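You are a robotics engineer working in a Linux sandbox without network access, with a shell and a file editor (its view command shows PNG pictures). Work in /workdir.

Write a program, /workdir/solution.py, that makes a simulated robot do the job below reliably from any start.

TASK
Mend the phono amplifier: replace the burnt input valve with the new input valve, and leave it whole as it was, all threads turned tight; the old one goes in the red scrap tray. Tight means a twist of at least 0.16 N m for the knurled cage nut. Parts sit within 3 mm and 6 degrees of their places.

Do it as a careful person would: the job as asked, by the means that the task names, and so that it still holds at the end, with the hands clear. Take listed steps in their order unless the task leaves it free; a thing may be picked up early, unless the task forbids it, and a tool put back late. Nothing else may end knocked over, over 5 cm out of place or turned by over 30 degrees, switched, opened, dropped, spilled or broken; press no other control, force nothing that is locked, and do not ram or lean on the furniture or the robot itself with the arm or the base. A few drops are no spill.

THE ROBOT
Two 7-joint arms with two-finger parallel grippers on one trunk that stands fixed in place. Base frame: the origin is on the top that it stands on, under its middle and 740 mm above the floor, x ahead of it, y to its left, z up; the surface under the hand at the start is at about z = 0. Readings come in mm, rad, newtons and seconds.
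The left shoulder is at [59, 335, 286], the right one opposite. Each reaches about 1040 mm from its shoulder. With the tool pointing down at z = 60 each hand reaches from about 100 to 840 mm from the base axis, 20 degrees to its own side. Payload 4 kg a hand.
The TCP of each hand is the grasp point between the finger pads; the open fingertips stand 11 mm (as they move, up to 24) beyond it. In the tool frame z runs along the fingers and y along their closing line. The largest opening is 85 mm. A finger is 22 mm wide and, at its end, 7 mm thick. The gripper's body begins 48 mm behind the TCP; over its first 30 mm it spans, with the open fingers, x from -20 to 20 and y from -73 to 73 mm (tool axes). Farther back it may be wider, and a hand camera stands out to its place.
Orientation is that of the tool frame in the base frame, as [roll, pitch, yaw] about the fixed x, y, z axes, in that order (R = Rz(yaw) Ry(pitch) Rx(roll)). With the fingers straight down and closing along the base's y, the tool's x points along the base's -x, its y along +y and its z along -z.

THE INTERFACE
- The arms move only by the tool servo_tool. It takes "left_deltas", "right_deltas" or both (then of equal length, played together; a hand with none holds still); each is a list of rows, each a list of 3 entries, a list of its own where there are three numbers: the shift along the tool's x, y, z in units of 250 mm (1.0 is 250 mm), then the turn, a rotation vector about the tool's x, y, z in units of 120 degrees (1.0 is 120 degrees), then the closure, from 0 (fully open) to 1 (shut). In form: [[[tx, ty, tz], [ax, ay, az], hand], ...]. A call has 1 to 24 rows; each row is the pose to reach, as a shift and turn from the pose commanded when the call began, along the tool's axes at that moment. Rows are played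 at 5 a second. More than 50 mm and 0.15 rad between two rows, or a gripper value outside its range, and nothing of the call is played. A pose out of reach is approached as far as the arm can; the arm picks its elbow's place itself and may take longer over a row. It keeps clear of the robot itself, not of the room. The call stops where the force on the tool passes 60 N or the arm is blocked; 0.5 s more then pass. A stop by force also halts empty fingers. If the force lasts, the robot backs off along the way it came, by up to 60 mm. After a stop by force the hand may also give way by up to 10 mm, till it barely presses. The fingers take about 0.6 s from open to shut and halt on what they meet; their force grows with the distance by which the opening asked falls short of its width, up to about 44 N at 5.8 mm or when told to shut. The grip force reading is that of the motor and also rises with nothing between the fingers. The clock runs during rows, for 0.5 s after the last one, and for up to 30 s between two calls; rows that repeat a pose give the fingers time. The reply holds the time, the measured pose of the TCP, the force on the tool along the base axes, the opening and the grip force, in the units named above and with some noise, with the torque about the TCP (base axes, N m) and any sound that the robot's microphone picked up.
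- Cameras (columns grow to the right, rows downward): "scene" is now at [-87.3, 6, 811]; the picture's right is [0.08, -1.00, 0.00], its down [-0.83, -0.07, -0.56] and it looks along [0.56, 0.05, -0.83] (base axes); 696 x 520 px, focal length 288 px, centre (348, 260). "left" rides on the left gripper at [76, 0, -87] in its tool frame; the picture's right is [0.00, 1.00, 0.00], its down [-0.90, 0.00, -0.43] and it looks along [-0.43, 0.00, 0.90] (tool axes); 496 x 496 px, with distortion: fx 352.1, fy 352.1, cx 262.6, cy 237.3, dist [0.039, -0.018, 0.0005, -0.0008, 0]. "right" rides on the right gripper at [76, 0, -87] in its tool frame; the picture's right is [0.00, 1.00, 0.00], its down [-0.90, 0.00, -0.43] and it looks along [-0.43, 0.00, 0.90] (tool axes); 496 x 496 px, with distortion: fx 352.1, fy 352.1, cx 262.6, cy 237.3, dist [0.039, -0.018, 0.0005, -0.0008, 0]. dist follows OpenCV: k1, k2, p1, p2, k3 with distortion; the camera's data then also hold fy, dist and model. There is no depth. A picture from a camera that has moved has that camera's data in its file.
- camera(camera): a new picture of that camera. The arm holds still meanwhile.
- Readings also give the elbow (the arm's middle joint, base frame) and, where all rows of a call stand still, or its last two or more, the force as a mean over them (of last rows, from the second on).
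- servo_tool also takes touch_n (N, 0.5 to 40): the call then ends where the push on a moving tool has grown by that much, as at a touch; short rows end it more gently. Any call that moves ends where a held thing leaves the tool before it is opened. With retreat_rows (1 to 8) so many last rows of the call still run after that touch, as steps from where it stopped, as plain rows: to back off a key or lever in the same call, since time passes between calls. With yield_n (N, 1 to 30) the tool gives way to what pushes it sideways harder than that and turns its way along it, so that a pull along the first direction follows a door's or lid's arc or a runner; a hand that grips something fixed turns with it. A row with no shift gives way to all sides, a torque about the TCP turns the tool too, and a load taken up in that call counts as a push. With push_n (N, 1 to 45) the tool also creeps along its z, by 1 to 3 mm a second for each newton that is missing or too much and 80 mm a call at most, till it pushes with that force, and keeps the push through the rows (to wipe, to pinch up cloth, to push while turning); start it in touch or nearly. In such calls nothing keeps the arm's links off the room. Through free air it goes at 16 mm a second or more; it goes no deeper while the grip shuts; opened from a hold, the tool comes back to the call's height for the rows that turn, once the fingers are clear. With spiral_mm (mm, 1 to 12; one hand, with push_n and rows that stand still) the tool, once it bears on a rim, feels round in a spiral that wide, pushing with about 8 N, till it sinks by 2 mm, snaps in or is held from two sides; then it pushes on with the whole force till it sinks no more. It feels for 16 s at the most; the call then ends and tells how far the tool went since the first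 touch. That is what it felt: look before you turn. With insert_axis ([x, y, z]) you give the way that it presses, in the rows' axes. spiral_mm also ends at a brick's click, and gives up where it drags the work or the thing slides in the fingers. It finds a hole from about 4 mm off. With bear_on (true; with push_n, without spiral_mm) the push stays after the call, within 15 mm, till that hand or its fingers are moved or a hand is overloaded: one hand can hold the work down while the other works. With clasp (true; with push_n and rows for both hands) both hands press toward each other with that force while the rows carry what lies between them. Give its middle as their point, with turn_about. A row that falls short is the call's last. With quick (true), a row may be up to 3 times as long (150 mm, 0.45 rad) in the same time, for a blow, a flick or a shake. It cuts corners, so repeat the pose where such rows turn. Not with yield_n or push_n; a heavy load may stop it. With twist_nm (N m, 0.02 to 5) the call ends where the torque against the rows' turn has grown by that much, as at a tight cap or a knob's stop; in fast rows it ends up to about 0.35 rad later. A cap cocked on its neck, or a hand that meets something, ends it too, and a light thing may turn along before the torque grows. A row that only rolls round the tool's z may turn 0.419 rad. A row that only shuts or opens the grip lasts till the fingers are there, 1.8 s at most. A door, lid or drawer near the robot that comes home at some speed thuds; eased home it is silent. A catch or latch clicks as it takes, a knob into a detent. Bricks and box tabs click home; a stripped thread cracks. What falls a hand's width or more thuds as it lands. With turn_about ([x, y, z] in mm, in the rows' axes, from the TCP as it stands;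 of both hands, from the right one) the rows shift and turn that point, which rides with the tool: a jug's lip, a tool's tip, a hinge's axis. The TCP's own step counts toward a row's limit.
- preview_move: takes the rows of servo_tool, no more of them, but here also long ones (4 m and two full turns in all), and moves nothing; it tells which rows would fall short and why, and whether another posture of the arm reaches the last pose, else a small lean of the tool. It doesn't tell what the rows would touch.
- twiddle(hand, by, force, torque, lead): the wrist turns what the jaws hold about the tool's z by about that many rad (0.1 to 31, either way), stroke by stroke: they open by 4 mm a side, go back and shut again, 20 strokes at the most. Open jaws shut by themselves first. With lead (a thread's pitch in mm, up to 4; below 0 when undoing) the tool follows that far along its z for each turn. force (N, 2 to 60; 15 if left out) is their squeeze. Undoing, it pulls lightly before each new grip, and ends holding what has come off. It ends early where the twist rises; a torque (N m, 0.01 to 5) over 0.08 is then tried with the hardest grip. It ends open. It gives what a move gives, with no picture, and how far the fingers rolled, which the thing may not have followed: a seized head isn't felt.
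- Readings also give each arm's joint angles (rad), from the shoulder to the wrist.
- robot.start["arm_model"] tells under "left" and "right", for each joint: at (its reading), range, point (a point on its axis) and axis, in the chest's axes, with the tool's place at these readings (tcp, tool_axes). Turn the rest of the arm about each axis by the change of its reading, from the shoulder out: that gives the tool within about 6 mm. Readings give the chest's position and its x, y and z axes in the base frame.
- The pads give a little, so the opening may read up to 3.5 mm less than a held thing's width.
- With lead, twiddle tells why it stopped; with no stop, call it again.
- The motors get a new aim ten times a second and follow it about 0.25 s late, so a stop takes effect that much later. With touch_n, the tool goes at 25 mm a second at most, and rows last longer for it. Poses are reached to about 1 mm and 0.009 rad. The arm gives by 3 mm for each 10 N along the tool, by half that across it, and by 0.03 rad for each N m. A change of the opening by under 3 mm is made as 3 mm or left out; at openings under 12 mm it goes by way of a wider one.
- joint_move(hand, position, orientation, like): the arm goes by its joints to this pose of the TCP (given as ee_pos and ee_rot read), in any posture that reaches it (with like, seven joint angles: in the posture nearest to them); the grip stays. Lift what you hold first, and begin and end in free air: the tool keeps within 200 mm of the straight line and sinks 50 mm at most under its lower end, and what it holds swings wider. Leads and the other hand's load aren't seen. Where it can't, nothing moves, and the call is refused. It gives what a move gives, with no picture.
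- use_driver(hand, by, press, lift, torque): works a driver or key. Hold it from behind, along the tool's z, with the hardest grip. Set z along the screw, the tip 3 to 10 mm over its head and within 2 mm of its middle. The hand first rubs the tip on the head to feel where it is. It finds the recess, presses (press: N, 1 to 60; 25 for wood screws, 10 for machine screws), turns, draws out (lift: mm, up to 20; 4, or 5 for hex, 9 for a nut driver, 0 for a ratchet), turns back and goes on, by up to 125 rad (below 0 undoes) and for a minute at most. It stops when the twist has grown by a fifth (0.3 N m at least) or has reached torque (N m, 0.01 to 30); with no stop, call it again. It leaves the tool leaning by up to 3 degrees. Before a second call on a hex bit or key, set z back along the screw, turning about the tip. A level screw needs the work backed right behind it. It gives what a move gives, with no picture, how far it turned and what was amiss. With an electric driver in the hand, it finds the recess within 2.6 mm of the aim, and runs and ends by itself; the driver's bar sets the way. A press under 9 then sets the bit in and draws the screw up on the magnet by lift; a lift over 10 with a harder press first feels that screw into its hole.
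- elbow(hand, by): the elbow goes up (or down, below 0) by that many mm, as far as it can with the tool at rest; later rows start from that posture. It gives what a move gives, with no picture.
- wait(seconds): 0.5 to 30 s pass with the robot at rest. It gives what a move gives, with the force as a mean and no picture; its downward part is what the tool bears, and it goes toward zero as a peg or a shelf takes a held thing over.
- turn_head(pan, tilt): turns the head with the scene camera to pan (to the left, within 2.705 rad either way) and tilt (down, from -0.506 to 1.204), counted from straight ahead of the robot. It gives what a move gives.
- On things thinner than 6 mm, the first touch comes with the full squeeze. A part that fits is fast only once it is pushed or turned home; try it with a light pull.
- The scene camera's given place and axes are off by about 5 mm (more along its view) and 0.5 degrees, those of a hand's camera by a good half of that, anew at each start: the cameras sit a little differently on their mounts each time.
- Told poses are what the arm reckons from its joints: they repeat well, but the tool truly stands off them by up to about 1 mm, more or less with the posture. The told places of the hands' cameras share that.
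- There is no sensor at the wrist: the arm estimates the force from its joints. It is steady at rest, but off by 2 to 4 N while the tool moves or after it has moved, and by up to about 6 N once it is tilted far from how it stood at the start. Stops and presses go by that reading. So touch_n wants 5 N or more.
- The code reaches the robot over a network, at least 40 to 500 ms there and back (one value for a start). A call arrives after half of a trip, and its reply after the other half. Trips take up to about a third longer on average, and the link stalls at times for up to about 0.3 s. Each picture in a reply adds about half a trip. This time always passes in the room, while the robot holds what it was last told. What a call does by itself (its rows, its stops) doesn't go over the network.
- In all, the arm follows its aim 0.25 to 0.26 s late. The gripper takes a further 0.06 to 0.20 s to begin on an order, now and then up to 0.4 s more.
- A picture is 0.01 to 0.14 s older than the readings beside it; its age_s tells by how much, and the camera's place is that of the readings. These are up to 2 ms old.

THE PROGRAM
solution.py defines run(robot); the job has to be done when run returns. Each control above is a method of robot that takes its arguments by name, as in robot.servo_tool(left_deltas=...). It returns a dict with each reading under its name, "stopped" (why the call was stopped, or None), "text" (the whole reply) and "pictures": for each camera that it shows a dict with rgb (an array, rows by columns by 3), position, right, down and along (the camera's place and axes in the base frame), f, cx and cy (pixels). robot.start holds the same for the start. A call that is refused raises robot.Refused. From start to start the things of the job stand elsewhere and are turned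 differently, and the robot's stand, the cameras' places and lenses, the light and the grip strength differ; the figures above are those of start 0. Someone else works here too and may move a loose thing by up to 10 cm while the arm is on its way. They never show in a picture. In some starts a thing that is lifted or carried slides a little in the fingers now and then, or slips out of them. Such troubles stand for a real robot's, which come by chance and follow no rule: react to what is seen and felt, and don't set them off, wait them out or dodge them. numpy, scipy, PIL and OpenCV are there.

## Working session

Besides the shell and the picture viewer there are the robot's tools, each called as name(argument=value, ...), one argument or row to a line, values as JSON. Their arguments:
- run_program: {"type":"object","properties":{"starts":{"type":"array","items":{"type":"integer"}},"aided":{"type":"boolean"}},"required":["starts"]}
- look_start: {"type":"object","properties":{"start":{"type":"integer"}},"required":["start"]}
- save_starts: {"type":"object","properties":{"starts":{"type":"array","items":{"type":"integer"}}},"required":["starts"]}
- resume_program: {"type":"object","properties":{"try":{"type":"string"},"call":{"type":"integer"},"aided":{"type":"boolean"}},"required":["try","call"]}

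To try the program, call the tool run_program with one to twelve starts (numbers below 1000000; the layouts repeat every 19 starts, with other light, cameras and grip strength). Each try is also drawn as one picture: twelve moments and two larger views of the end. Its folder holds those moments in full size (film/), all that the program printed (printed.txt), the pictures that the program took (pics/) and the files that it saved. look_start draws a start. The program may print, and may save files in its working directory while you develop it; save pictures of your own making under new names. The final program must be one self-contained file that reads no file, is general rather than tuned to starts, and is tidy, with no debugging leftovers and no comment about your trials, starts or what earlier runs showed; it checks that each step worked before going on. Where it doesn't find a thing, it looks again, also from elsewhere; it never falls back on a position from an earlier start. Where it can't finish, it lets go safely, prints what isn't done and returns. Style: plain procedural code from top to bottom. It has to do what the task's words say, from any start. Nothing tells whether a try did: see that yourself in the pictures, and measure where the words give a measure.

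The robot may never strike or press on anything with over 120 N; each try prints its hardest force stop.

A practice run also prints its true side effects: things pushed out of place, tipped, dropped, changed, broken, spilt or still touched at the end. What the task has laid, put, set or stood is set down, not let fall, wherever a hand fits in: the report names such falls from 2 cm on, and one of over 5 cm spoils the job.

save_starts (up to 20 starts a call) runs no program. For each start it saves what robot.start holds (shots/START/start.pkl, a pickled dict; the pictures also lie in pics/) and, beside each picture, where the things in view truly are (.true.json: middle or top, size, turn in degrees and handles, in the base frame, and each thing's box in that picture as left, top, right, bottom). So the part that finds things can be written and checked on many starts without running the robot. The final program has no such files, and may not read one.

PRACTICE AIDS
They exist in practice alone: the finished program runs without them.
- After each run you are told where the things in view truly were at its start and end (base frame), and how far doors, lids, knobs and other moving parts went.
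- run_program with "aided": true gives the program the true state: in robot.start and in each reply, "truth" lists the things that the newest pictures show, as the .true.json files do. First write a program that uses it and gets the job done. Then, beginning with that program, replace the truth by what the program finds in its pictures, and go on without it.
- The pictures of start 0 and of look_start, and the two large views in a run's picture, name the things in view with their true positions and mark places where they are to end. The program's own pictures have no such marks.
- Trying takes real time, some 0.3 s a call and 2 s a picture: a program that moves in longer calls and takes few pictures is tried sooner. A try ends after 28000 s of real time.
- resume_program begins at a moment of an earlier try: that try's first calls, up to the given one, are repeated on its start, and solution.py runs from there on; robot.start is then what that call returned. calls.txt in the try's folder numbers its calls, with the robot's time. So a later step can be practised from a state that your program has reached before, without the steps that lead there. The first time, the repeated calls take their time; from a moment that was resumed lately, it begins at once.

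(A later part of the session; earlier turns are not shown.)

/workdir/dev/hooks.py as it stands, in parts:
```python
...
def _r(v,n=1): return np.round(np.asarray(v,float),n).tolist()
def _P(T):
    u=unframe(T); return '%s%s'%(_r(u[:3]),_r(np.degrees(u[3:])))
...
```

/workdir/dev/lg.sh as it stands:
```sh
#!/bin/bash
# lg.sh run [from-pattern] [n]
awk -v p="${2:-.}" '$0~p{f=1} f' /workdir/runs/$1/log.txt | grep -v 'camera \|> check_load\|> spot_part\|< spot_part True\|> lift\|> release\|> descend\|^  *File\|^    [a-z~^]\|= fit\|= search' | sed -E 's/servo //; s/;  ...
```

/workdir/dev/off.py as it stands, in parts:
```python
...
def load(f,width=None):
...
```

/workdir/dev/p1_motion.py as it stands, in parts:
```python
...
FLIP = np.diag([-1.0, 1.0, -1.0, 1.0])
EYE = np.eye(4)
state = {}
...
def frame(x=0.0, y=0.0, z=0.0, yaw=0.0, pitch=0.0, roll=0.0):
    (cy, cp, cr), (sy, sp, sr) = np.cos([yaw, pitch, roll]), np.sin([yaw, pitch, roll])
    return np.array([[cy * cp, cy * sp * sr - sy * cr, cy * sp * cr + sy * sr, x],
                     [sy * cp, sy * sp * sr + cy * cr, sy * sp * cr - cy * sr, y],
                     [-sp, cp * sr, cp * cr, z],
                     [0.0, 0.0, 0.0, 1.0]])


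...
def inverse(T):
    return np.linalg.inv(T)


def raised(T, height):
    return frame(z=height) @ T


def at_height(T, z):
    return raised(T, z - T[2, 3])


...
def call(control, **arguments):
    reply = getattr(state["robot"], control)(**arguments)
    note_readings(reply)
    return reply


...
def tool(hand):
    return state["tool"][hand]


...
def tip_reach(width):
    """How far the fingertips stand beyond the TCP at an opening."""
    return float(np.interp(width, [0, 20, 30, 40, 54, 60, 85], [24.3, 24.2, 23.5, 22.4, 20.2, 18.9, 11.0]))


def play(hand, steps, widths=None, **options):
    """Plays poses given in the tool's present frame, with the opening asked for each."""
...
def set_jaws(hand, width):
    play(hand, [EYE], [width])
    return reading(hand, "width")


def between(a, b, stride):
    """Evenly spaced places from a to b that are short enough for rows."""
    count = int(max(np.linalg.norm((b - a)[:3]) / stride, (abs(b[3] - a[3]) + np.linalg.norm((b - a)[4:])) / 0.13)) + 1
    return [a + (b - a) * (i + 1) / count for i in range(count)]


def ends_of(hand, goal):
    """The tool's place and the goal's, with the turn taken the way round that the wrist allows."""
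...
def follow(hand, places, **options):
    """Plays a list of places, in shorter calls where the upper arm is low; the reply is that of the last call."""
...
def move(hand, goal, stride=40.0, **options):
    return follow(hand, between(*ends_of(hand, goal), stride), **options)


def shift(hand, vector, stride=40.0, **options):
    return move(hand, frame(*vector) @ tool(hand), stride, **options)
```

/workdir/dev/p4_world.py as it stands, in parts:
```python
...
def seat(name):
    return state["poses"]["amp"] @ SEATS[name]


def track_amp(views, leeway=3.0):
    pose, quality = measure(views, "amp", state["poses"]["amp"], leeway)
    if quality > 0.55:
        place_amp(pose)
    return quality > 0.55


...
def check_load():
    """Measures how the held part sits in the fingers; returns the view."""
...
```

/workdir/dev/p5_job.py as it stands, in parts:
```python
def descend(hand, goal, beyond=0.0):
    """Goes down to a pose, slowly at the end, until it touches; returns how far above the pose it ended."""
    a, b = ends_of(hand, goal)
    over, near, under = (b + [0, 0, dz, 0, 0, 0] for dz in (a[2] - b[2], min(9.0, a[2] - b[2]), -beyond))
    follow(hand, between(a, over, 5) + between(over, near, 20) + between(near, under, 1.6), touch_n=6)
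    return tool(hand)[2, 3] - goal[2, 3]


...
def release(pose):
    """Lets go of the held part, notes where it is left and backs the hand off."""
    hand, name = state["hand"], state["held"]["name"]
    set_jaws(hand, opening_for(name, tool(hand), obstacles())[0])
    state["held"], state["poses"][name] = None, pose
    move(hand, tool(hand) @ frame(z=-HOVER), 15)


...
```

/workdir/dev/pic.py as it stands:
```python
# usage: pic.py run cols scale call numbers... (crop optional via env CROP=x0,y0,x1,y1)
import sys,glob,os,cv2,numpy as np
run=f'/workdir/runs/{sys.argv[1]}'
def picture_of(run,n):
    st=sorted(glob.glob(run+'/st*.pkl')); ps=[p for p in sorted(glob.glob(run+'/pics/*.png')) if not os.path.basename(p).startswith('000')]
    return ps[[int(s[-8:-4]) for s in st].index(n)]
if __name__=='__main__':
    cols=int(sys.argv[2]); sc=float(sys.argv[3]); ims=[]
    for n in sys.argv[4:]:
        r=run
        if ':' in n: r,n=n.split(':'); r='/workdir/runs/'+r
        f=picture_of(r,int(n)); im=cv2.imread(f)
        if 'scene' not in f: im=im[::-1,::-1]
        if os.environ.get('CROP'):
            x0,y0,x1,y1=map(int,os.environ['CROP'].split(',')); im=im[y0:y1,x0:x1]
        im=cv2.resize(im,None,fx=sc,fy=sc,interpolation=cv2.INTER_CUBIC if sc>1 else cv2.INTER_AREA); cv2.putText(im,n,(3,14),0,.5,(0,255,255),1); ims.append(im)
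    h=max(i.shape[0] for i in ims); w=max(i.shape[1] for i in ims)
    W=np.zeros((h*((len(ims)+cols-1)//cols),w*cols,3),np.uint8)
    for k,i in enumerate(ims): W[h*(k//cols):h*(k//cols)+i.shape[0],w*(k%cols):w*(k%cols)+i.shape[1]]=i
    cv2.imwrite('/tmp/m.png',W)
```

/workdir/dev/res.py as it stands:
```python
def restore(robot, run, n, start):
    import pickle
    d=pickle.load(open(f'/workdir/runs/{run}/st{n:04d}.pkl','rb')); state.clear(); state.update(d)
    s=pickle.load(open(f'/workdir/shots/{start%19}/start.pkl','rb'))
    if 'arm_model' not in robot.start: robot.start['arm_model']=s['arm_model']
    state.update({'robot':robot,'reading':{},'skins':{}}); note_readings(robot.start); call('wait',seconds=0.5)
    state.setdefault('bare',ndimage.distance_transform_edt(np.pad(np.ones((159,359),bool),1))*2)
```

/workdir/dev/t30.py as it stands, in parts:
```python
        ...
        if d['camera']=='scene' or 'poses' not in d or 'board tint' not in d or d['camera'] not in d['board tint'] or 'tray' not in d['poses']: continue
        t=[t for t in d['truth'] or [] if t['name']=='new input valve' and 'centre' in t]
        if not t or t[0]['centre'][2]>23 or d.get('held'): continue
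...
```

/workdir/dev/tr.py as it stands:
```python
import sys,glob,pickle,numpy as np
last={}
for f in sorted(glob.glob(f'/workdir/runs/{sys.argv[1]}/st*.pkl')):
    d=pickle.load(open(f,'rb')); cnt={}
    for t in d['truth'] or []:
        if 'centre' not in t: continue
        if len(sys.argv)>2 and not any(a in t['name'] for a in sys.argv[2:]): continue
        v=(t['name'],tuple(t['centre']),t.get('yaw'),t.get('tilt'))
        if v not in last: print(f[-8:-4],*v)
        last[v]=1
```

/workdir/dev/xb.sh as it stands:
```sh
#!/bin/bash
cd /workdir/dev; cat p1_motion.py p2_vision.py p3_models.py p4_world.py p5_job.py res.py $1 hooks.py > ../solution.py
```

```bash
cd /workdir/dev && W=190 ./lg.sh 018_start34 "> refit shield" 400 | grep -v 'measure \(tray\|board\)\|choose_grip\|stand_up' | sed -E 's/ q \[.*el[0-9]+//; s/Tz [^ ]* //' | awk '/> survey/{s=1} /> refit|> recover|!!/{s=0} !(s&&/#/)' | head -128
```

```text
> refit shield
 > pick shield (right,[0,0,-3][180,0,0]^)
  > grasp shield right [0,0,-3][180,0,0]^
   #194 t501 r 9  [242.7,-90.9,126.3][-163.3,-0.3,0.1] F [0,-2.3,0.9] w 46.1 g 0.1 
    = measure shield ([242.5,-91,74.5][16.5,0,0],0.74) 
   #196 t504 r 4 {'touch_n': 9} [242.6,-91,71.5][-163.3,-0.2,0.1] F [-0.8,-2.2,1.1] w 46.1 g 0.0 
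    = measure shield ([242.4,-91.2,74.3][16.5,0,0],0.68) 
   #198 t506 r 1  [242.2,-91,71.7][-163.6,0.1,0.1] F [-0.9,-0.1,-0.5] w 29.6 g 46.2 
  < grasp [0.2,0,-2.7][180,0,0]^
  #199 t508 r 6  [242.7,-90.8,96.8][-163.6,0.1,0.1] F [-0.6,-1.9,-2.9] w 29.6 g 46.4 
 #201 t512 r 14  [351.3,-112.3,184.6][-167.6,0.8,0.1] F [-1.9,-1.3,1.1] w 29.6 g 46.3 
   in hand [1.1,0.2,2.1][-180,0.5,0.1] q0.86 n1
 = measure amp ([399,-102.2,0.2][12.3,0,0],0.98) 
  #203 t516 r 13 {'touch_n': 6} [351.3,-111.7,121.8][-167.6,0.8,0.1] F [-0.9,-2.3,1.5] w 29.6 g 46.8 ["stop 9 touch"]
 < descend 7.07
 > press_home shield [351.2,-112.4,114.7][-167.7,0.5,0.1]^
  #204 t522 r 2 {'push_n': 22,'spiral_mm': 3} [353,-113.2,115.3][-167.7,1.5,-1.6] F [-0.3,-2.2,3.7] w 29.6 g 46.5 ['the right tool went since the first touch: [1.2,-
  #205 t525 r 8 {'touch_n': 19.3} [353.2,-113.1,115][-167.7,1.5,-1.6] F [-1.2,-1.9,3.6] w 29.6 g 46.3 ["stop 8 touch"]
  #206 t527 r 10 {'touch_n': 31.4} [354,-112.7,111.5][-167.6,1.9,-1.6] F [-3.8,-2.5,23.4] w 29.6 g 46.5 
  = measure shield ([350.5,-113.5,114.4][12.3,0,0],0.32) 
  = measure shield ([349.9,-112.8,121][12.3,0,0],0.16) 
  = measure shield ([350.1,-113.3,122.5][12.3,0,0],0.17) 
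  = match_seated shield None 
  = sits_home shield False 
  !! Trouble the shield doesn't snap in
> recover
 #208 t529 r 6  [354,-112.9,141.9][-167.7,1.5,-1.7] F [-0.5,-0.6,-1.7] w 29.6 g 46.6 
   in hand [-1.6,0.1,6.5][-180,3.8,0.1] q0.69 n1
 > survey
  = measure amp ([399.3,-101.9,0.5][12.3,0,0],0.85) 
> refit shield
 #218 t544 r 17  [349.9,-113.8,180.2][-167.3,4,0.2] F [-0.8,-0.9,0.3] w 29.6 g 46.7 
   in hand [-0.7,0.1,5.4][180,5.6,0] q0.83 n1
 = measure amp ([399.2,-102.3,0.2][12.3,0,0],0.98) 
  #220 t548 r 12 {'touch_n': 6} [351.1,-112.3,118.5][-167.8,5.6,0] F [-0.2,-1,0.3] w 29.6 g 46.5 ["stop 7 touch"]
 < descend 7.18
 > press_home shield [350.2,-112.9,111.3][-167.7,5.6,0]^
  #221 t553 r 2 {'push_n': 22,'spiral_mm': 3} [349.3,-112.3,111.6][-167.7,5.9,0.6] F [-2.2,-1.7,2.5] w 29.6 g 46.3 ['the right tool went since the first touch: 
  #222 t555 r 7 {'touch_n': 20.0} [349.7,-111.7,111][-167.7,6.1,0.6] F [-4.4,-4.1,20.1] w 29.6 g 46.3 
  #223 t558 r 10 {'touch_n': 14.899999999999999} [351.6,-111.4,101.2][-167.7,6.4,0.5] F [-1.8,-2.8,22.6] w 29.6 g 46.9 
  = measure shield ([350.3,-112.5,114.7][12.3,0,0],0.30) 
  = measure shield ([350.4,-112.9,120.1][12.3,0,0],0.17) 
  = measure shield ([350.3,-113.2,122.1][12.3,0,0],0.20) 
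  = match_seated shield None 
  = sits_home shield False 
  !! Trouble the shield doesn't snap in
> recover
 #225 t560 r 6  [349.8,-111.8,131.5][-167.7,6,0.5] F [-1.8,-0.7,-1.2] w 29.6 g 46.0 
   in hand [-0.7,0.1,5.4][180,5.6,0] q0.42 n19
 > survey
  = measure amp ([399.1,-102.1,0.5][12.3,0,0],0.92) 
> refit shield
 #235 t575 r 17  [349.5,-112.1,179.9][-167.7,5.7,0] F [-0.6,-0.5,-1.4] w 29.6 g 46.1 
   in hand [-0.7,0.1,5.4][180,5.6,0] q0.38 n19
 = measure amp ([399,-102.3,0.2][12.3,0,0],0.97) 
  #237 t580 r 12 {'touch_n': 6} [351.2,-112,108.5][-167.7,5.7,0] F [-1.4,-2.3,1.8] w 29.6 g 46.0 
 < descend -2.82
 > press_home shield [350,-112.8,111.3][-167.7,5.6,0]^
  #238 t582 r 5 {'touch_n': 20.0} [350.8,-111.8,103.3][-167.7,5.7,0.1] F [-0.7,-2.4,0.7] w 29.6 g 45.8 
  #239 t583 r 3 {'touch_n': 32.0} [350.8,-112,102][-167.7,5.8,0] F [-1.9,-1.2,5.8] w 29.6 g 45.4 
  = measure shield ([351.5,-112.2,118.4][12.3,0,0],0.73) 
  = measure shield ([350.2,-113.1,119.6][12.3,0,0],0.17) 
  = measure shield ([350.3,-112.9,122.9][12.3,0,0],0.13) 
  = match_seated shield [351.5,-112.2,118.4][12.3,0,0] 
  = sits_home shield True 
  #241 t584 r 1  [350.7,-112.1,102.1][-167.7,5.7,0.1] F [-2.4,-0.1,0.9] w 46.1 g 0.1 
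  #242 t586 r 4  [345.1,-113,154.1][-167.7,5.7,0] F [-0.3,-0.7,-0.7] w 46.1 g 0.0 
  = measure amp ([399,-102.1,0.1][12.3,0,0],0.98) 
  = measure shield ([349.8,-112.6,117.4][12.3,0,0],0.75) 
  = measure shield ([349.9,-112.5,117.5][12.3,0,0],0.74) 
  = measure shield ([349.9,-112.5,117.7][12.3,0,0],0.73) 
  = match_seated shield [349.8,-112.6,117.4][12.3,0,0] 
> refit bar
 > pick bar (right,[0,0,13][180,0,0]^)
  > grasp bar right [0,0,13][180,0,0]^
   #244 t590 r 14  [399.8,116.8,91.2][-133.7,-0.1,0.1] F [-0.1,-1,0.2] w 41.9 g 0.0 
    = measure bar ([400.2,116.5,23.4][46.5,0,0],0.98) 
   #246 t592 r 4 {'touch_n': 9} [401.1,116.3,36.3][-133.2,-0.1,0.1] F [-0.2,-2,0.9] w 41.9 g 0.1 
    = measure bar ([400,116.3,23.4][46.5,0,0],0.98) 
   #248 t594 r 1  [401,116.8,36.8][-133.2,0,0.1] F [-1,0.5,0.6] w 25.9 g 46.9 
  < grasp [0.2,0,12.7][180,0,0]^
  #249 t596 r 6  [400.7,116.7,61.4][-133.2,0,0.1] F [-0.9,-0.9,-3.4] w 25.9 g 46.3 
 #251 t600 r 15  [399.6,-101.4,185][-168,0.1,0] F [-1.1,-1.1,-1.6] w 25.9 g 46.6 
   in hand [0.6,0.2,-13.2][-179.8,-0.1,0] q0.92 n1
 = measure amp ([399.4,-102.2,0.1][12.3,0,0],0.97) 
  #253 t602 r 8 {'touch_n': 6} [400.3,-100.8,158.2][-167.8,0,0.1] F [-0.8,-1.2,1.9] w 25.9 g 46.7 
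 < descend -0.64
   in hand [0.6,0.2,-13.2][-179.8,0,0] q0.93 n1
 = measure amp ([399.3,-102.4,0.2][12.3,0,0],0.96) 
  #255 t605 r 10 {'touch_n': 6} [400.4,-101.9,138.5][-167.9,0.1,0.1] F [-0.2,-1.7,4] w 25.9 g 46.5 
 < descend -0.33
  #256 t607 r 1  [400,-101.9,136][-167.8,0.1,0.1] F [-0.4,-2.2,0.3] w 41.6 g 0.0 
  #257 t608 r 4  [399.4,-101.7,191][-167.8,0.2,0.1] F [0.3,-0.8,-3.4] w 41.6 g 0.1 
  = measure amp ([399.2,-102.2,0.1][12.3,0,0],0.98) 
  = measure bar ([399.7,-102.2,125.4][12.3,0,0],0.96) 
  = measure bar ([399.7,-102.1,125.5][12.3,0,0],0.96) 
  = measure bar ([399.7,-102.1,125.5][12.3,0,0],0.95) 
  = match_seated bar [399.7,-102.1,125.5][12.3,0,0] 
> refit cage
 > pick cage (right,[0,0,7][180,0,0]^)
  > grasp cage right [0,0,7][180,0,0]^
   #259 t612 r 15  [529.3,49.5,141.1][-58.5,0,-0.4] F [-1,-2.8,-0.6] w 69.6 g 0.0 
    = measure cage ([531.8,48.5,80.1][120.9,0,0],0.08) 
    !! Trouble the cage isn't where it was
> recover
 #261 t613 r 1  [529.2,49.2,141.6][-58.7,0,-0.3] F [-0.6,-2.5,-0.7] w 69.6 g 0.0 
 #262 t615 r 6  [529.6,48.8,181.4][-58.6,0,-0.2] F [1.7,-2.7,-0.3] w 69.6 g 0.1 
> find_part cage
 > survey 0.00
  = measure amp ([399.2,-101.8,0.3][12.3,0,0],0.89) 
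 = measure cage ([485.8,86.6,80.2][123.3,0,0],0.89) 
 = measure cage ([485.8,86.6,80.2][123.3,0,0],0.89) 
 = match_upright cage [485.8,86.6,80.2][123.3,0,0] 
< find_part [485.8,86.6,80.2][123.3,0,0]
> refit cage
 > pick cage (right,[0,0,7][180,0,0]^)
  > grasp cage right [0,0,7][180,0,0]^
   #276 t638 r 4  [485.3,87.1,142.7][-56.5,-0.2,0.1] F [0,-0.2,0.2] w 70.4 g 0.0 
    = measure cage ([485.9,86.5,80.1][123.2,0,0],0.95) 
   #278 t641 r 4 {'touch_n': 9} [486,87,86.6][-57.1,-0.2,0.1] F [0.1,-1.3,-0.5] w 70.4 g 0.1 
    = measure cage ([486.3,86.2,80.2][123.2,0,0],0.91) 
   #280 t643 r 1  [485.9,87,86.4][-57.1,-0.2,0.1] F [0.6,-1.9,-0.2] w 54.1 g 46.6 
  < grasp [0.1,0,6.3][180,0,0]^
  #281 t644 r 6  [485.2,86.3,112.5][-57.1,-0.1,0.1] F [-0.3,-2.3,-2.9] w 54.1 g 47.0 
 #283 t650 r 23  [399.8,-100.6,224.7][-167.8,-0.1,0.1] F [-1,-0.7,-0.7] w 54.1 g 47.0 
   in hand [0.2,0.2,-6.2][-179.6,-0.2,0] q0.80 n1
 = measure amp ([399,-101.9,0.1][12.3,0,0],0.96) 
  #285 t655 r 11 {'touch_n': 6} [399.9,-101.2,153.5][-168.3,-0.1,0.1] F [-0.9,-1.9,-1] w 54.1 g 47.2 
```

```bash
cd /workdir/dev && for s in 21 22 24 27 34; do echo == $s; grep -A7 -B1 '> press_home' ../runs/018_start$s/log.txt | grep 'press_home\|< descend\|#.*servo\|sits_home' | grep -v 'w [34][0-9].[0-9] g 0' | sed -E 's/ q \[.*el[0-9]+//; s/Tz [^ ]* //; s/servo //; s/, /,/g; s/stopped in row ([0-9]+)[^;]*;[^"]*/stop\1/; s/the (left|right) tool went since the first touch/went/' | cut -c1-200; python tr.py 018_start$s shield 'new in' | awk '$0~/ (8[0-9]|9[0-9])\.0\)/' | tr '\n' ';' | sed 's/ input valve//g; s/valve //g; s/\.0//g'; echo; done
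```

```text
== 21
 < descend 7.49
 > press_home new valve [255.6,-162.2,103.7][-171.2,-3.2,0.3]^
  #189 t532 l 13 {'touch_n': 20.0} [254.5,-162.2,110.9][-170.9,-3.1,0.4] F [1.1,0.4,1.2] w 20.3 g 40.2 ["stop11"]
  #190 t536 l 16 {'touch_n': 32.0} [255.2,-162.3,110.6][-171.0,-3.2,0.7] F [0.2,1.2,0.4] w 20.3 g 40.8 ["stop16"]
 < descend 7.52
 > press_home new valve [255.0,-162.1,103.4][-171.2,-2.1,0.3]^
  #207 t566 l 13 {'touch_n': 20.0} [253.8,-162.6,110.9][-171.4,-1.8,0.4] F [1.7,-1.2,1.9] w 20.3 g 40.6 ["stop12"]
  #208 t570 l 16 {'touch_n': 32.0} [254.0,-162.9,110.8][-171.4,-1.9,0.4] F [-0.5,1.9,1.4] w 20.3 g 40.7 ["stop16"]
 < descend 6.78
 > press_home new valve [256.3,-162.2,108.4][9.0,0.8,0.2]^
  #226 t602 l 13 {'touch_n': 19.4} [255.1,-162.4,109.0][9.2,1.0,0.1] F [-1.6,6.5,18.9] w 20.3 g 41.2 ['heard: snap']
 < descend 6.90
 > press_home shield [255.0,-162.2,115.0][9.0,0.5,0.1]^
  #241 t635 l 2 {'push_n': 22,'spiral_mm': 3} [256.0,-162.1,113.8][8.6,1.6,-0.1] F [-1.7,1.0,-0.8] w 29.6 g 40.5 ['went: [2.5,0.8,-8.1]','heard: snap','stop2
0006 shield (255, -162, 85) 8 0;0187 new (255, -162, 95) 85 1;0191 new (253, -163, 87) 86 3;0205 new (255, -163, 95) 86 1;0209 new (253, -163, 87) 85 2;0224 new (255, -163, 92) -94 1;0229 new (255, -163, 81) -94 0;0244 new (254, -163, 81) -94 1;0244 shield (255, -163, 85) 9 0;0302 new (255, -163, 81) -94 1;0328 new (255, -162, 81) -94 1;
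== 22
 < descend 5.79
 > press_home new valve [547.4,-14.6,104.3][88.9,-0.4,-0.0]^
  #199 t547 l 12 {'touch_n': 20.0} [546.9,-15.0,104.0][88.9,-0.7,0.0] F [-3.8,3.9,12.0] w 20.4 g 40.9 ['heard: snap']
 < descend 7.24
 > press_home shield [547.7,-15.1,114.6][89.0,0.7,0.5]^
  #216 t579 l 2 {'push_n': 22,'spiral_mm': 3} [547.4,-14.3,113.3][88.7,0.8,0.9] F [-3.1,1.3,1.3] w 29.7 g 40.3 ['went: [0.7,2.0,-8.3]','heard: snap','stop2
0006 shield (547, -15, 85) 89 0;0197 new (547, -15, 95) -13 0;0202 new (547, -15, 81) -14 0;0219 new (547, -15, 81) -14 1;
== 24
 < descend 6.27
 > press_home new valve [277.4,-204.7,103.0][37.8,-0.7,-0.1]^
  #187 t504 l 12 {'touch_n': 20.0} [278.4,-205.0,103.0][37.7,-0.6,0.0] F [-1.5,5.1,13.0] w 20.4 g 49.6 ['heard: snap']
 < descend 7.44
 > press_home shield [277.1,-205.2,114.8][37.8,0.7,0.1]^
  #201 t536 l 2 {'push_n': 22,'spiral_mm': 3} [277.7,-204.9,114.3][36.6,1.0,-0.6] F [-2.6,0.7,-0.5] w 29.6 g 49.9 ['went: [-0.1,0.5,-8.0]','stop2
  #202 t538 l 7 {'touch_n': 20.0} [278.0,-205.3,114.0][36.6,1.1,-0.5] F [-3.7,4.7,11.6] w 29.6 g 49.9 
  #203 t541 l 10 {'touch_n': 23.4} [277.5,-205.8,110.1][36.6,1.1,-0.6] F [-4.9,8.5,20.7] w 29.6 g 49.8 
0006 shield (278, -206, 85) 37 0;0185 new (278, -206, 95) -64 0;0190 new (278, -206, 81) -64 0;0204 new (277, -207, 82) -64 4;0204 shield (278, -207, 86) 35 2;0207 shield (278, -206, 86) 38 1;0253 new (277, -206, 82) -64 4;0253 shield (278, -206, 86) 37 0;0265 new (277, -206, 82) -64 3;
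== 27
 < descend 6.58
 > press_home new valve [295.4,-188.9,102.7][68.8,-1.5,-0.3]^
  #209 t531 l 13 {'touch_n': 20.0} [296.1,-190.0,103.0][69.0,-1.2,-0.3] F [-2.0,2.8,15.9] w 20.8 g 41.6 ['heard: snap']
 < descend 7.25
 > press_home shield [295.3,-189.4,113.6][68.7,0.7,-0.2]^
  #223 t556 l 2 {'push_n': 22,'spiral_mm': 3} [296.8,-188.9,112.4][69.0,0.5,0.3] F [-2.1,1.5,1.7] w 29.6 g 42.1 ['went: [1.3,1.2,-8.0]','heard: snap','stop2
0006 shield (297, -189, 85) 69 0;0087 shield (296, -190, 85) 69 0;0207 new (296, -190, 95) 134 0;0212 new (296, -190, 81) 134 0;0281 shield (296, -189, 85) 69 0;0308 new (296, -189, 81) 134 0;
== 34
 < descend 7.50
 > press_home new valve [350.4,-113.4,104.7][-167.7,-0.2,-0.4]^
  #190 t496 r 13 {'touch_n': 20.0} [350.5,-112.5,104.2][-167.6,0.2,-0.3] F [-1.1,-1.7,1.1] w 20.3 g 46.5 ['heard: snap',"stop13"]
 < descend 7.07
 > press_home shield [351.2,-112.4,114.7][-167.7,0.5,0.1]^
  #204 t522 r 2 {'push_n': 22,'spiral_mm': 3} [353.0,-113.2,115.3][-167.7,1.5,-1.6] F [-0.3,-2.2,3.7] w 29.6 g 46.5 ['went: [1.2,-1.7,-6.5]','stop2
  #205 t525 r 8 {'touch_n': 19.3} [353.2,-113.1,115.0][-167.7,1.5,-1.6] F [-1.2,-1.9,3.6] w 29.6 g 46.3 ["stop8"]
  #206 t527 r 10 {'touch_n': 31.4} [354.0,-112.7,111.5][-167.6,1.9,-1.6] F [-3.8,-2.5,23.4] w 29.6 g 46.5 
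 < descend 7.18
 > press_home shield [350.2,-112.9,111.3][-167.7,5.6,0.0]^
  #221 t553 r 2 {'push_n': 22,'spiral_mm': 3} [349.3,-112.3,111.6][-167.7,5.9,0.6] F [-2.2,-1.7,2.5] w 29.6 g 46.3 ['went: [-1.9,0.0,-6.8]','stop2
  #222 t555 r 7 {'touch_n': 20.0} [349.7,-111.7,111.0][-167.7,6.1,0.6] F [-4.4,-4.1,20.1] w 29.6 g 46.3 
  #223 t558 r 10 {'touch_n': 14.899999999999999} [351.6,-111.4,101.2][-167.7,6.4,0.5] F [-1.8,-2.8,22.6] w 29.6 g 46.9 
 < descend -2.82
 > press_home shield [350.0,-112.8,111.3][-167.7,5.6,0.0]^
  #238 t582 r 5 {'touch_n': 20.0} [350.8,-111.8,103.3][-167.7,5.7,0.1] F [-0.7,-2.4,0.7] w 29.6 g 45.8 
  #239 t583 r 3 {'touch_n': 32.0} [350.8,-112.0,102.0][-167.7,5.8,-0.0] F [-1.9,-1.2,5.8] w 29.6 g 45.4 
0005 shield (350, -112, 85) 12 0;0096 shield (350, -113, 85) 12 0;0110 shield (351, -113, 85) 12 0;0188 new (351, -112, 95) -177 1;0193 new (351, -113, 81) -177 2;0207 new (352, -112, 81) -177 3;0207 shield (353, -113, 86) 12 5;0209 new (352, -112, 81) -177 2;0224 new (351, -112, 81) -177 1;0224 shield (352, -112, 86) 8 3;0240 shield (351, -112, 86) 7 1;0243 shield (351, -112, 86) 7 0;
```

```bash
cd /workdir/dev; for s in 21 22 24 27 34; do grep "spiral" ../runs/018_start$s/log.txt | sed -E 's/.*el[0-9]+ //' | cut -c1-420; done; grep -h "heard: pop" ../runs/018_start*/log.txt | sed -E 's/ q \[.*el[0-9]+//' | cut -c1-160 | head -14
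```

```text
['the left tool went since the first touch: [2.5, 0.8, -8.1]', 'heard: snap', 'stopped in row 2 (left hand): it sank and bears again, or is held from two sides; the commanded pose is now the measured one']
['the left tool went since the first touch: [0.7, 2.0, -8.3]', 'heard: snap', 'stopped in row 2 (left hand): it sank and bears again, or is held from two sides; the commanded pose is now the measured one']
['the left tool went since the first touch: [-0.1, 0.5, -8.0]', 'stopped in row 2 (left hand): it sank and bears again, or is held from two sides; the commanded pose is now the measured one']
['the left tool went since the first touch: [-0.2, -1.2, -4.8]', 'stopped in row 2 (left hand): it sank and bears again, or is held from two sides; the commanded pose is now the measured one']
['the left tool went since the first touch: [1.3, 1.2, -8.0]', 'heard: snap', 'stopped in row 2 (left hand): it sank and bears again, or is held from two sides; the commanded pose is now the measured one']
['the right tool went since the first touch: [1.2, -1.7, -6.5]', 'stopped in row 2 (right hand): it sank and bears again, or is held from two sides; the commanded pose is now the measured one']
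['the right tool went since the first touch: [-1.9, 0.0, -6.8]', 'stopped in row 2 (right hand): it sank and bears again, or is held from two sides; the commanded pose is now the measured one']
  #151 t456 servo l 10  [255.9, -162.2, 149.4][8.8, 0.1, 0.0] F [0.0, 0.5, -0.6] Tz -0.1 w 29.6 g 40.6 ['heard: pop']
  #166 t485 servo l 10  [254.6, -162.1, 140.4][8.8, -0.0, -0.0] F [0.2, 0.5, -2.1] Tz -0.14 w 20.3 g 40.8 ['heard: pop']
  #158 t474 servo l 8  [546.5, -15.2, 136.4][88.9, 0.1, -0.1] F [-0.9, 1.7, -1.8] Tz 0.2 w 29.7 g 40.6 ['heard: pop']
  #175 t502 servo l 8  [546.9, -14.7, 126.3][89.0, -0.1, -0.0] F [-0.7, 2.3, -3.0] Tz 0.04 w 20.4 g 40.7 ['heard: pop']
  #148 t430 servo l 10  [278.4, -205.0, 150.1][37.9, 0.3, -0.4] F [-1.7, 0.3, -2.8] Tz 0.05 w 29.6 g 50.0 ['heard: pop']
  #162 t453 servo l 10  [276.7, -204.7, 140.4][37.7, -0.0, -0.1] F [-2.1, 0.0, -0.6] Tz -0.02 w 20.4 g 50.2 ['heard: pop']
  #171 t469 servo l 10  [296.9, -189.5, 149.4][68.6, 0.2, -0.2] F [-0.3, 0.6, 0.5] Tz -0.28 w 29.6 g 42.0 ['heard: pop']
  #185 t489 servo l 10  [296.3, -190.6, 140.5][68.6, 0.1, -0.1] F [0.8, 0.4, -0.1] Tz -0.29 w 20.4 g 41.7 ['heard: pop']
  #153 t434 servo r 10  [349.5, -112.6, 148.3][177.4, -0.3, 0.6] F [-0.1, -3.1, -2.3] Tz -0.2 w 28.5 g 46.7 ['heard: pop']
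  #167 t456 servo r 10  [350.4, -112.4, 139.6][177.0, 0.1, 0.1] F [-0.4, -2.2, -2.3] Tz -0.18 w 20.8 g 47.4 ['heard: pop']
```

```bash
cd /workdir/dev && grep -n 'camera' ../runs/018_start24/log.txt | awk -F'#' '{print $2}' | awk '$1>195 && $1<215' | tr '\n' ' '; CROP=130,60,380,330 python pic.py 018_start24 3 1.6 199 204 207 018_start22:219 018_start34:207 018_start34:243
```

```text
197 camera left 199 camera left 204 camera left 207 camera left 209 camera left 211 camera left 214 camera left 
```

View /tmp/m.png

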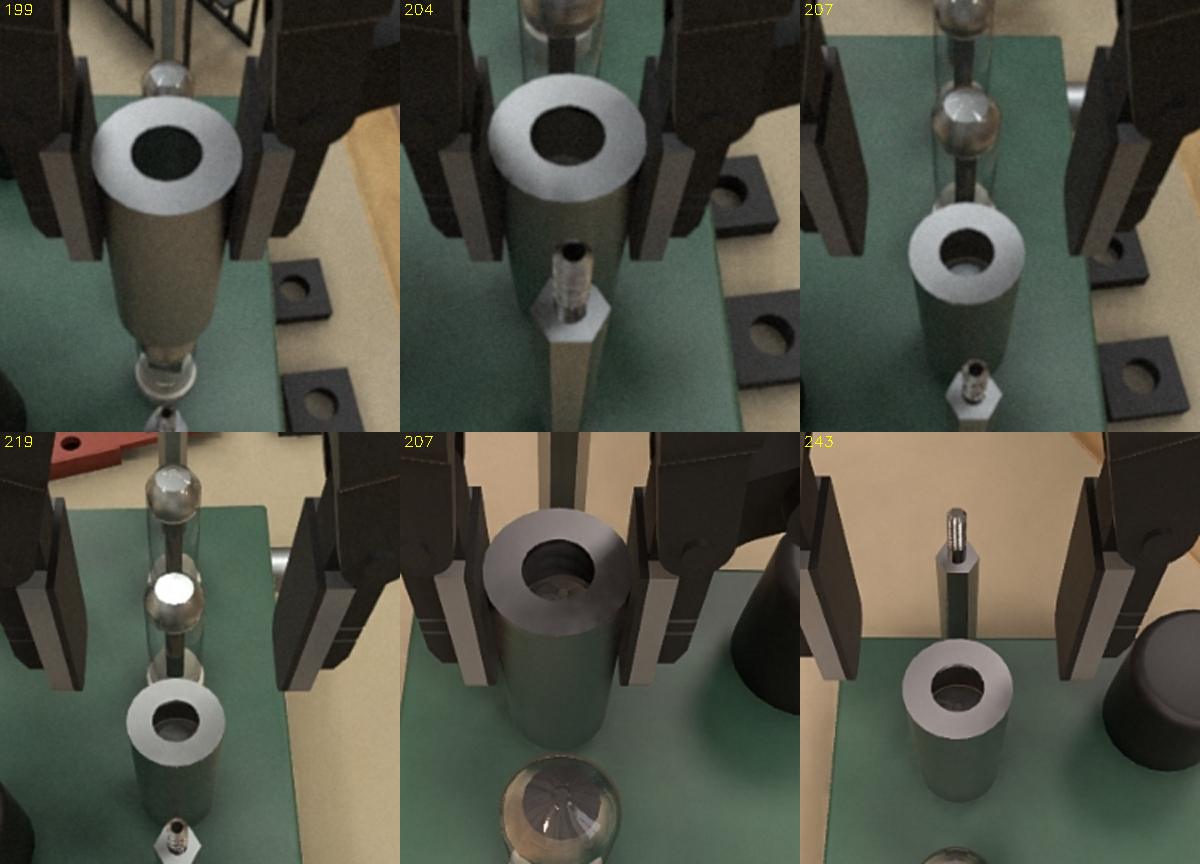

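```bash
cd /workdir/dev && grep -n "heard" ../runs/018_start24/log.txt | sed -E 's/\].*el[0-9]+//' | cut -c1-150;  W=190 ./lg.sh 018_start24 "> press_home new" 60 | grep -v 'choose_grip\|stand_up' | sed -E 's/ q \[.*el[0-9]+//' | head -44; python - <<'EOF'
import pickle,glob
for f in sorted(glob.glob('../runs/018_start24/st0*.pkl')):
    n=int(f[-8:-4])
    if 184<n<212:
        d=pickle.load(open(f,'rb'))
        print(n,[(t['name'],t['centre'],t.get('tilt')) for t in d['truth'] if t['name'] in('new input valve','valve shield')])
print([t for t in d['truth']][:3])
EOF
```

```text
513:  #148 t430 servo l 10  [278.4, -205.0, 150.1 ['heard: pop']
567:  #162 t453 servo l 10  [276.7, -204.7, 140.4 ['heard: pop']
660:  #187 t504 servo l 12 {'touch_n': 20.0} [278.4, -205.0, 103.0 ['heard: snap']
 > press_home new valve [277.4,-204.7,103][37.8,-0.7,-0.1]^
  #187 t504 l 12 {'touch_n': 20.0} [278.4,-205,103][37.7,-0.6,0] F [-1.5,5.1,13] Tz 0.07 w 20.4 g 49.6 ['heard: snap']
  #188 t506 l 1  [278.4,-204.9,102.9][37.7,-0.6,-0.1] F [-0.4,0.4,-0.2] Tz 0.07 w 35.9 g 0.1 
  #189 t507 l 4  [277.1,-205.5,150.4][37.7,-0.5,-0.1] F [-1.4,-0.6,-0.8] Tz -0.14 w 35.9 g 0.1 
  = measure amp ([316.4,-174,0.2][37.9,0,0],0.93) 
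  = measure new valve ([276.7,-204.7,107.9][37.9,0,0],0.71) 
  = measure new valve ([276.5,-204.9,108.4][37.9,0,0],0.71) 
  = measure new valve ([276.5,-204.6,111.9][37.9,0,0],0.41) 
  = match_seated new valve [276.7,-204.7,107.9][37.9,0,0] 
> refit shield
 > pick shield (left,[0,0,-3][0,0,0]^)
  > grasp shield left [0,0,-3][0,0,0]^
   #191 t511 l 13  [412.5,-28.1,125.8][74.3,0.1,0] F [-0.2,0.8,-0.2] Tz -0.05 w 46.0 g 0.1 
    = measure shield ([411.1,-28.6,74.7][74.2,0,0],0.77) 
   #193 t514 l 4 {'touch_n': 9} [412.1,-28.5,70.5][74.3,0.1,0] F [-1,0.1,0.4] Tz 0.09 w 46.0 g 0.2 
    = measure shield ([411.2,-28.3,74.5][74.2,0,0],0.72) 
   #195 t515 l 1  [412.6,-28.6,72.1][74.3,0.1,0] F [-1.3,1.5,2.2] Tz 0.02 w 29.6 g 49.7 
  < grasp [-0.2,0,-3.5][0,0,0]^
  #196 t517 l 6  [411.7,-28.5,97.3][74.3,0.1,-0.1] F [-1.9,0.3,-2.5] Tz 0.01 w 29.6 g 50.3 
 #198 t521 l 17  [277.5,-205.3,184.9][37.9,0.6,-0.1] F [-1.2,-0.5,-1.4] Tz 0.05 w 29.6 g 50.0 
   in hand [0.3,0.5,2][0,-0.7,-0.1] q0.85 n1
 = measure amp ([316.5,-174,0.3][37.8,0,0],0.93) 
  #200 t525 l 13 {'touch_n': 6} [278,-205.3,122.2][37.9,1,0.3] F [-1.2,0.5,-0.6] Tz 0.26 w 29.6 g 50.0 ["stop 9 touch"]
 < descend 7.44
 > press_home shield [277.1,-205.2,114.8][37.8,0.7,0.1]^
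  #201 t536 l 2 {'push_n': 22,'spiral_mm': 3} [277.7,-204.9,114.3][36.6,1,-0.6] F [-2.6,0.7,-0.5] Tz 0.09 w 29.6 g 49.9 ['the left tool went since the first touch: [-0.1,
  #202 t538 l 7 {'touch_n': 20.0} [278,-205.3,114][36.6,1.1,-0.5] F [-3.7,4.7,11.6] Tz 0.09 w 29.6 g 49.9 
  #203 t541 l 10 {'touch_n': 23.4} [277.5,-205.8,110.1][36.6,1.1,-0.6] F [-4.9,8.5,20.7] Tz 0.18 w 29.6 g 49.8 
  = measure shield ([276,-206,118.2][37.8,0,0],0.74) 
  = measure shield ([277.1,-204.7,119][37.8,0,0],0.18) 
  = measure shield ([276.6,-204.6,122.8][37.8,0,0],0.17) 
  = match_seated shield [276,-206,118.2][37.8,0,0] 
  = sits_home shield True 
  #205 t543 l 1  [277.3,-205.6,110.3][36.6,1,-0.6] F [-1.8,0.8,-1.4] Tz 0.15 w 45.1 g 0.1 
  #206 t544 l 4  [277.7,-204,150.9][36.6,1.1,-0.6] F [-2.9,-0.2,-1.8] Tz 0.04 w 45.1 g 0.0 
  = measure amp ([316.4,-174.1,0.4][37.7,0,0],0.92) 
  = measure shield ([276.1,-204.3,118.3][37.7,0,0],0.82) 
  = measure shield ([276,-204.3,118.4][37.7,0,0],0.82) 
  = measure shield ([276.9,-204.4,121.3][37.7,0,0],0.20) 
  = match_seated shield [276.1,-204.3,118.3][37.7,0,0] 
> refit bar
 > pick bar (left,[0,0,13][0,0,0]^)
  > grasp bar left [0,0,13][0,0,0]^
   #208 t549 l 16  [363.8,80,90.8][44.4,-0.2,0] F [-1.6,-1.4,-1] Tz 0.11 w 42.4 g 0.1 
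185 [('new input valve', [278.0, -206.0, 95.0], 0), ('valve shield', [413.0, -30.0, 43.0], 0)]
190 [('new input valve', [278.0, -206.0, 81.0], 0), ('valve shield', [413.0, -30.0, 43.0], 0)]
192 [('new input valve', [278.0, -206.0, 81.0], 0), ('valve shield', [413.0, -30.0, 43.0], 0)]
194 [('new input valve', [278.0, -206.0, 81.0], 0), ('valve shield', [413.0, -30.0, 43.0], 0)]
197 [('new input valve', [278.0, -206.0, 81.0], 0), ('valve shield', [412.0, -30.0, 68.0], 0)]
199 [('new input valve', [278.0, -206.0, 81.0], 0), ('valve shield', [277.0, -206.0, 155.0], 0)]
204 [('new input valve', [277.0, -207.0, 82.0], 4), ('valve shield', [278.0, -207.0, 86.0], 2)]
207 [('new input valve', [277.0, -207.0, 82.0], 4), ('valve shield', [278.0, -206.0, 86.0], 1)]
209 [('new input valve', [277.0, -207.0, 82.0], 4), ('valve shield', [278.0, -206.0, 86.0], 1)]
211 [('new input valve', [277.0, -207.0, 82.0], 4), ('valve shield', [278.0, -206.0, 86.0], 1)]
[{'name': 'phono amplifier chassis', 'centre': [305.0, -158.0, 74.0], 'size': [210.0, 162.0, 126.0], 'yaw': 37.0, 'tilt': 0, 'foot_top_z': [11.0, 137.0]}, {'name': 'valve retainer bar', 'centre': [364.0, 79.0, 17.0], 'size': [196.0, 26.0, 12.0], 'yaw': 44.0, 'tilt': 0, 'foot_top_z': [11.0, 23.0]}, {'name': 'valve cage', 'centre': [495.0, -28.0, 46.0], 'size': [200.0, 54.0, 69.0], 'yaw': 74.0, 'tilt': 0, 'foot_top_z': [11.0, 80.0]}]
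```

```bash
cd /workdir/dev && cat > /tmp/x.py <<'EOF'
def tt(tag):
    r=call('camera',camera=state['hand'])
    print(tag,[(t['name'][:9],t['centre'],t.get('tilt')) for t in r['truth'] if t['name'] in('new input valve','valve shield') and 'centre' in t])
def run(robot):
    restore(robot,'018_start24',199,24)
    h=state['hand']; v=check_load(); track_amp([v],1.5)
    goal=seat('shield')@state['held']['grip']
    print('goal',_P(goal@FLIP),'removal tool was 278.4,-205.0')
    descend(h,raised(goal,11)); tt('before')
    res=[]
    offs=sorted([(i*0.7,j*0.7) for i in range(-2,3) for j in range(-2,3)],key=lambda o:np.hypot(*o))
    for dx,dy in offs:
        g=goal@frame(dx,dy)
        move(h,raised(g,10.5),5)
        a,b=ends_of(h,raised(g,3)); r=follow(h,between(a,b,1.0),touch_n=5)
        e=(inverse(goal)@tool(h))[:3,3]; res.append((-e[2],e[0],e[1]))
        print('ask',_r([dx,dy]),'at',_r(e[:2]),'h',_r(-e[2]),'F',r[h+'_force'],'stop' if r['stopped'] else '')
        move(h,at_height(tool(h),goal[2,3]+10.5),5)
    tt('after grid'); check_load(); print('in hand',_P(inverse(state['held']['grip']@FLIP)))
    ins=[r for r in res if r[0]<5]
    c=np.mean(ins,axis=0) if ins else (0,0,0)
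    print('centre',_r(c))
    g=goal@frame(c[1],c[2]); move(h,raised(g,10.5),5); print('down',descend(h,g,3))
    if tool(h)[2,3]>goal[2,3]+4: print(play(h,[EYE]*2,push_n=8,spiral_mm=2)['text'][-300:])
    tt('in')
    release(seat('shield')); tt('released')
    set_jaws(h,10); top=seat('shield')@frame(z=tip_reach(10))@FLIP
    print('touch top',descend(h,top,3))
    for f in (14,20,26,32,38):
        r=play(h,[EYE]*6,push_n=f); print(f,_r(tool(h)[2,3]-top[2,3]),r[h+'_force'],'snap' in r['text'])
        if 'snap' in r['text']: break
    shift(h,(0,0,40),10); set_jaws(h,46); tt('pressed')
EOF
./xb.sh /tmp/x.py
```

```text
(no output)
```

resume_program(
  try="018_start24",
  call=199,
  aided=true,
)

```text
start 24: the program ran to its end; ended at 649 s after 97 calls; force stops 0; side effects: none; picture: runs/019_start24/film.png
truly, at the start (base frame, mm): phono amplifier chassis middle [305.0, -158.0, 74.0], turned 37.0 degrees; valve retainer bar middle [318.0, -176.0, 119.0], turned 37.0 degrees; valve cage middle [318.0, -176.0, 93.0], turned 37.0 degrees; output valve middle [318.0, -176.0, 87.0], turned 37.0 degrees; output valve middle [358.0, -145.0, 87.0], turned 37.0 degrees; new input valve middle [428.0, 42.0, 21.0], turned 120.0 degrees; valve shield middle [278.0, -206.0, 85.0], turned 37.0 degrees; knurled cage nut middle [248.0, -229.0, 134.0], turned 37.0 degrees; knurled cage nut middle [388.0, -122.0, 134.0], turned 37.0 degrees; red scrap tray top [590.0, 164.0, 15.0], turned 44.0 degrees; beige work board middle [414.0, -28.0, 10.0], turned 44.0 degrees; scrap tray middle [590.0, 164.0, 25.0], turned 44.0 degrees
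truly, at the end (base frame, mm): phono amplifier chassis middle [305.0, -158.0, 74.0], turned 37.0 degrees; valve retainer bar middle [364.0, 79.0, 17.0], turned 44.0 degrees; valve cage middle [495.0, -28.0, 46.0], turned 74.0 degrees; output valve middle [318.0, -176.0, 87.0], turned 37.0 degrees; output valve middle [358.0, -145.0, 87.0], turned 37.0 degrees; new input valve middle [278.0, -206.0, 81.0], turned -64.0 degrees; valve shield middle [278.0, -206.0, 85.0], turned 37.0 degrees; knurled cage nut middle [225.0, -37.0, 17.0], turned -127.0 degrees; burnt input valve middle [585.0, 157.0, 25.0], turned 165.0 degrees; red scrap tray top [590.0, 164.0, 15.0], turned 44.0 degrees; beige work board middle [413.0, -28.0, 10.0], turned 44.0 degrees; band t-shirt middle [-110.0, -183.0, 39.0], its own corners (two of the hem, then the upper outer ends) [[-173.0, -157.0, 1.0], [-104.0, -160.0, 1.0], [-51.0, -265.0, 1.0], [-125.0, -226.0, 1.0]], the middle of its top edge [-111.0, -210.0, 73.0], 15% lying open
206.0, 81.0], 0), ('valve shi', [277.0, -207.0, 96.0], 1)]
ask [0.0, 0.0] at [0.4, -0.2] h 7.8 F [-1.7, -1.4, -0.1] stop
ask [-0.7, 0.0] at [-1.0, -0.2] h 7.5 F [-1.4, 0.1, -2.3] stop
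ask [0.0, -0.7] at [0.2, -0.5] h 7.5 F [-0.6, -0.6, 1.1] stop
ask [0.0, 0.7] at [0.3, 0.9] h 7.4 F [-0.4, 2.0, -0.1] stop
ask [0.7, 0.0] at [0.7, -0.1] h 7.3 F [-0.3, -0.6, -0.3] stop
ask [-0.7, -0.7] at [-0.5, -0.9] h 7.4 F [-0.5, 0.1, -0.2] stop
ask [-0.7, 0.7] at [-0.4, 0.6] h 7.2 F [-2.6, -1.2, 0.5] stop
ask [0.7, -0.7] at [0.6, -0.4] h 7.4 F [-2.0, 0.7, 0.2] stop
ask [0.7, 0.7] at [0.9, 0.6] h 7.2 F [-0.1, -1.2, -0.6] stop
ask [-1.4, 0.0] at [-1.6, 0.0] h 2.7 F [-0.4, 1.5, -1.0] 
ask [0.0, -1.4] at [0.4, -1.3] h 7.3 F [-0.7, 0.1, -0.4] stop
ask [0.0, 1.4] at [-0.1, 1.2] h 7.3 F [-0.8, 0.0, -0.1] stop
ask [1.4, 0.0] at [0.9, -0.3] h 7.3 F [0.2, 0.8, 0.0] stop
ask [-1.4, -0.7] at [-1.8, -1.4] h 3.0 F [-4.8, -0.3, -0.2] 
ask [-1.4, 0.7] at [-0.6, 0.7] h 7.4 F [-1.6, -0.1, 0.5] stop
ask [-0.7, -1.4] at [-0.9, -1.5] h 7.4 F [-2.2, 0.7, 0.2] stop
ask [-0.7, 1.4] at [-0.2, 1.2] h 7.2 F [-0.7, 1.7, 0.1] stop
ask [0.7, -1.4] at [1.3, -0.7] h 7.1 F [-0.8, -0.9, 1.0] stop
ask [0.7, 1.4] at [1.4, 0.8] h 7.4 F [-0.9, -1.3, 0.3] stop
ask [1.4, -0.7] at [2.1, -0.5] h 6.8 F [0.0, 0.0, -0.2] stop
ask [1.4, 0.7] at [1.4, 0.2] h 6.9 F [-1.5, 1.4, -1.2] stop
ask [-1.4, -1.4] at [-1.2, -1.6] h 7.6 F [-2.5, -1.8, -0.7] stop
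ask [-1.4, 1.4] at [-1.5, 1.5] h 7.5 F [-2.2, 0.2, 1.0] stop
ask [1.4, -1.4] at [1.3, -1.2] h 6.8 F [-2.1, 0.2, 0.8] stop
ask [1.4, 1.4] at [0.6, 1.1] h 7.4 F [0.8, 1.5, -0.6] stop
after grid [('new input', [278.0, -206.0, 81.0], 2), ('valve shi', [275.0, -206.0, 96.0], 2)]
in hand [-0.5, 0.5, 2.1][-0.0, -3.0, -0.1]
centre [2.8, -1.7, -0.7]
down 7.448084716212492
 went since the first touch: [-3.1, -0.1, -6.6]
chest position: [-0.0, 0.0, 285.7]
chest axes: [[1.0, 0.0, 0.0], [0.0, 1.0, 0.0], [0.0, 0.0, 1.0]]
head pan, tilt: [0.0, 1.002]
stopped in row 2 (left hand): it sank and bears again, or is held from two sides; the commanded pose is now the measured one
in [('new input', [278.0, -206.0, 81.0], 0), ('valve shi', [277.0, -206.0, 87.0], 2)]
released [('new input', [278.0, -206.0, 81.0], 0), ('valve shi', [278.0, -206.0, 86.0], 0)]
touch top 0.3499999999999943
14 0.0 [-1.5, 2.8, 14.0] False
20 0.1 [-1.8, 4.5, 20.0] False
26 0.0 [-2.3, 4.4, 27.0] False
32 -1.1 [-4.0, 7.0, 31.8] True
pressed [('new input', [278.0, -206.0, 81.0], 0), ('valve shi', [278.0, -206.0, 85.0], 0)]
```

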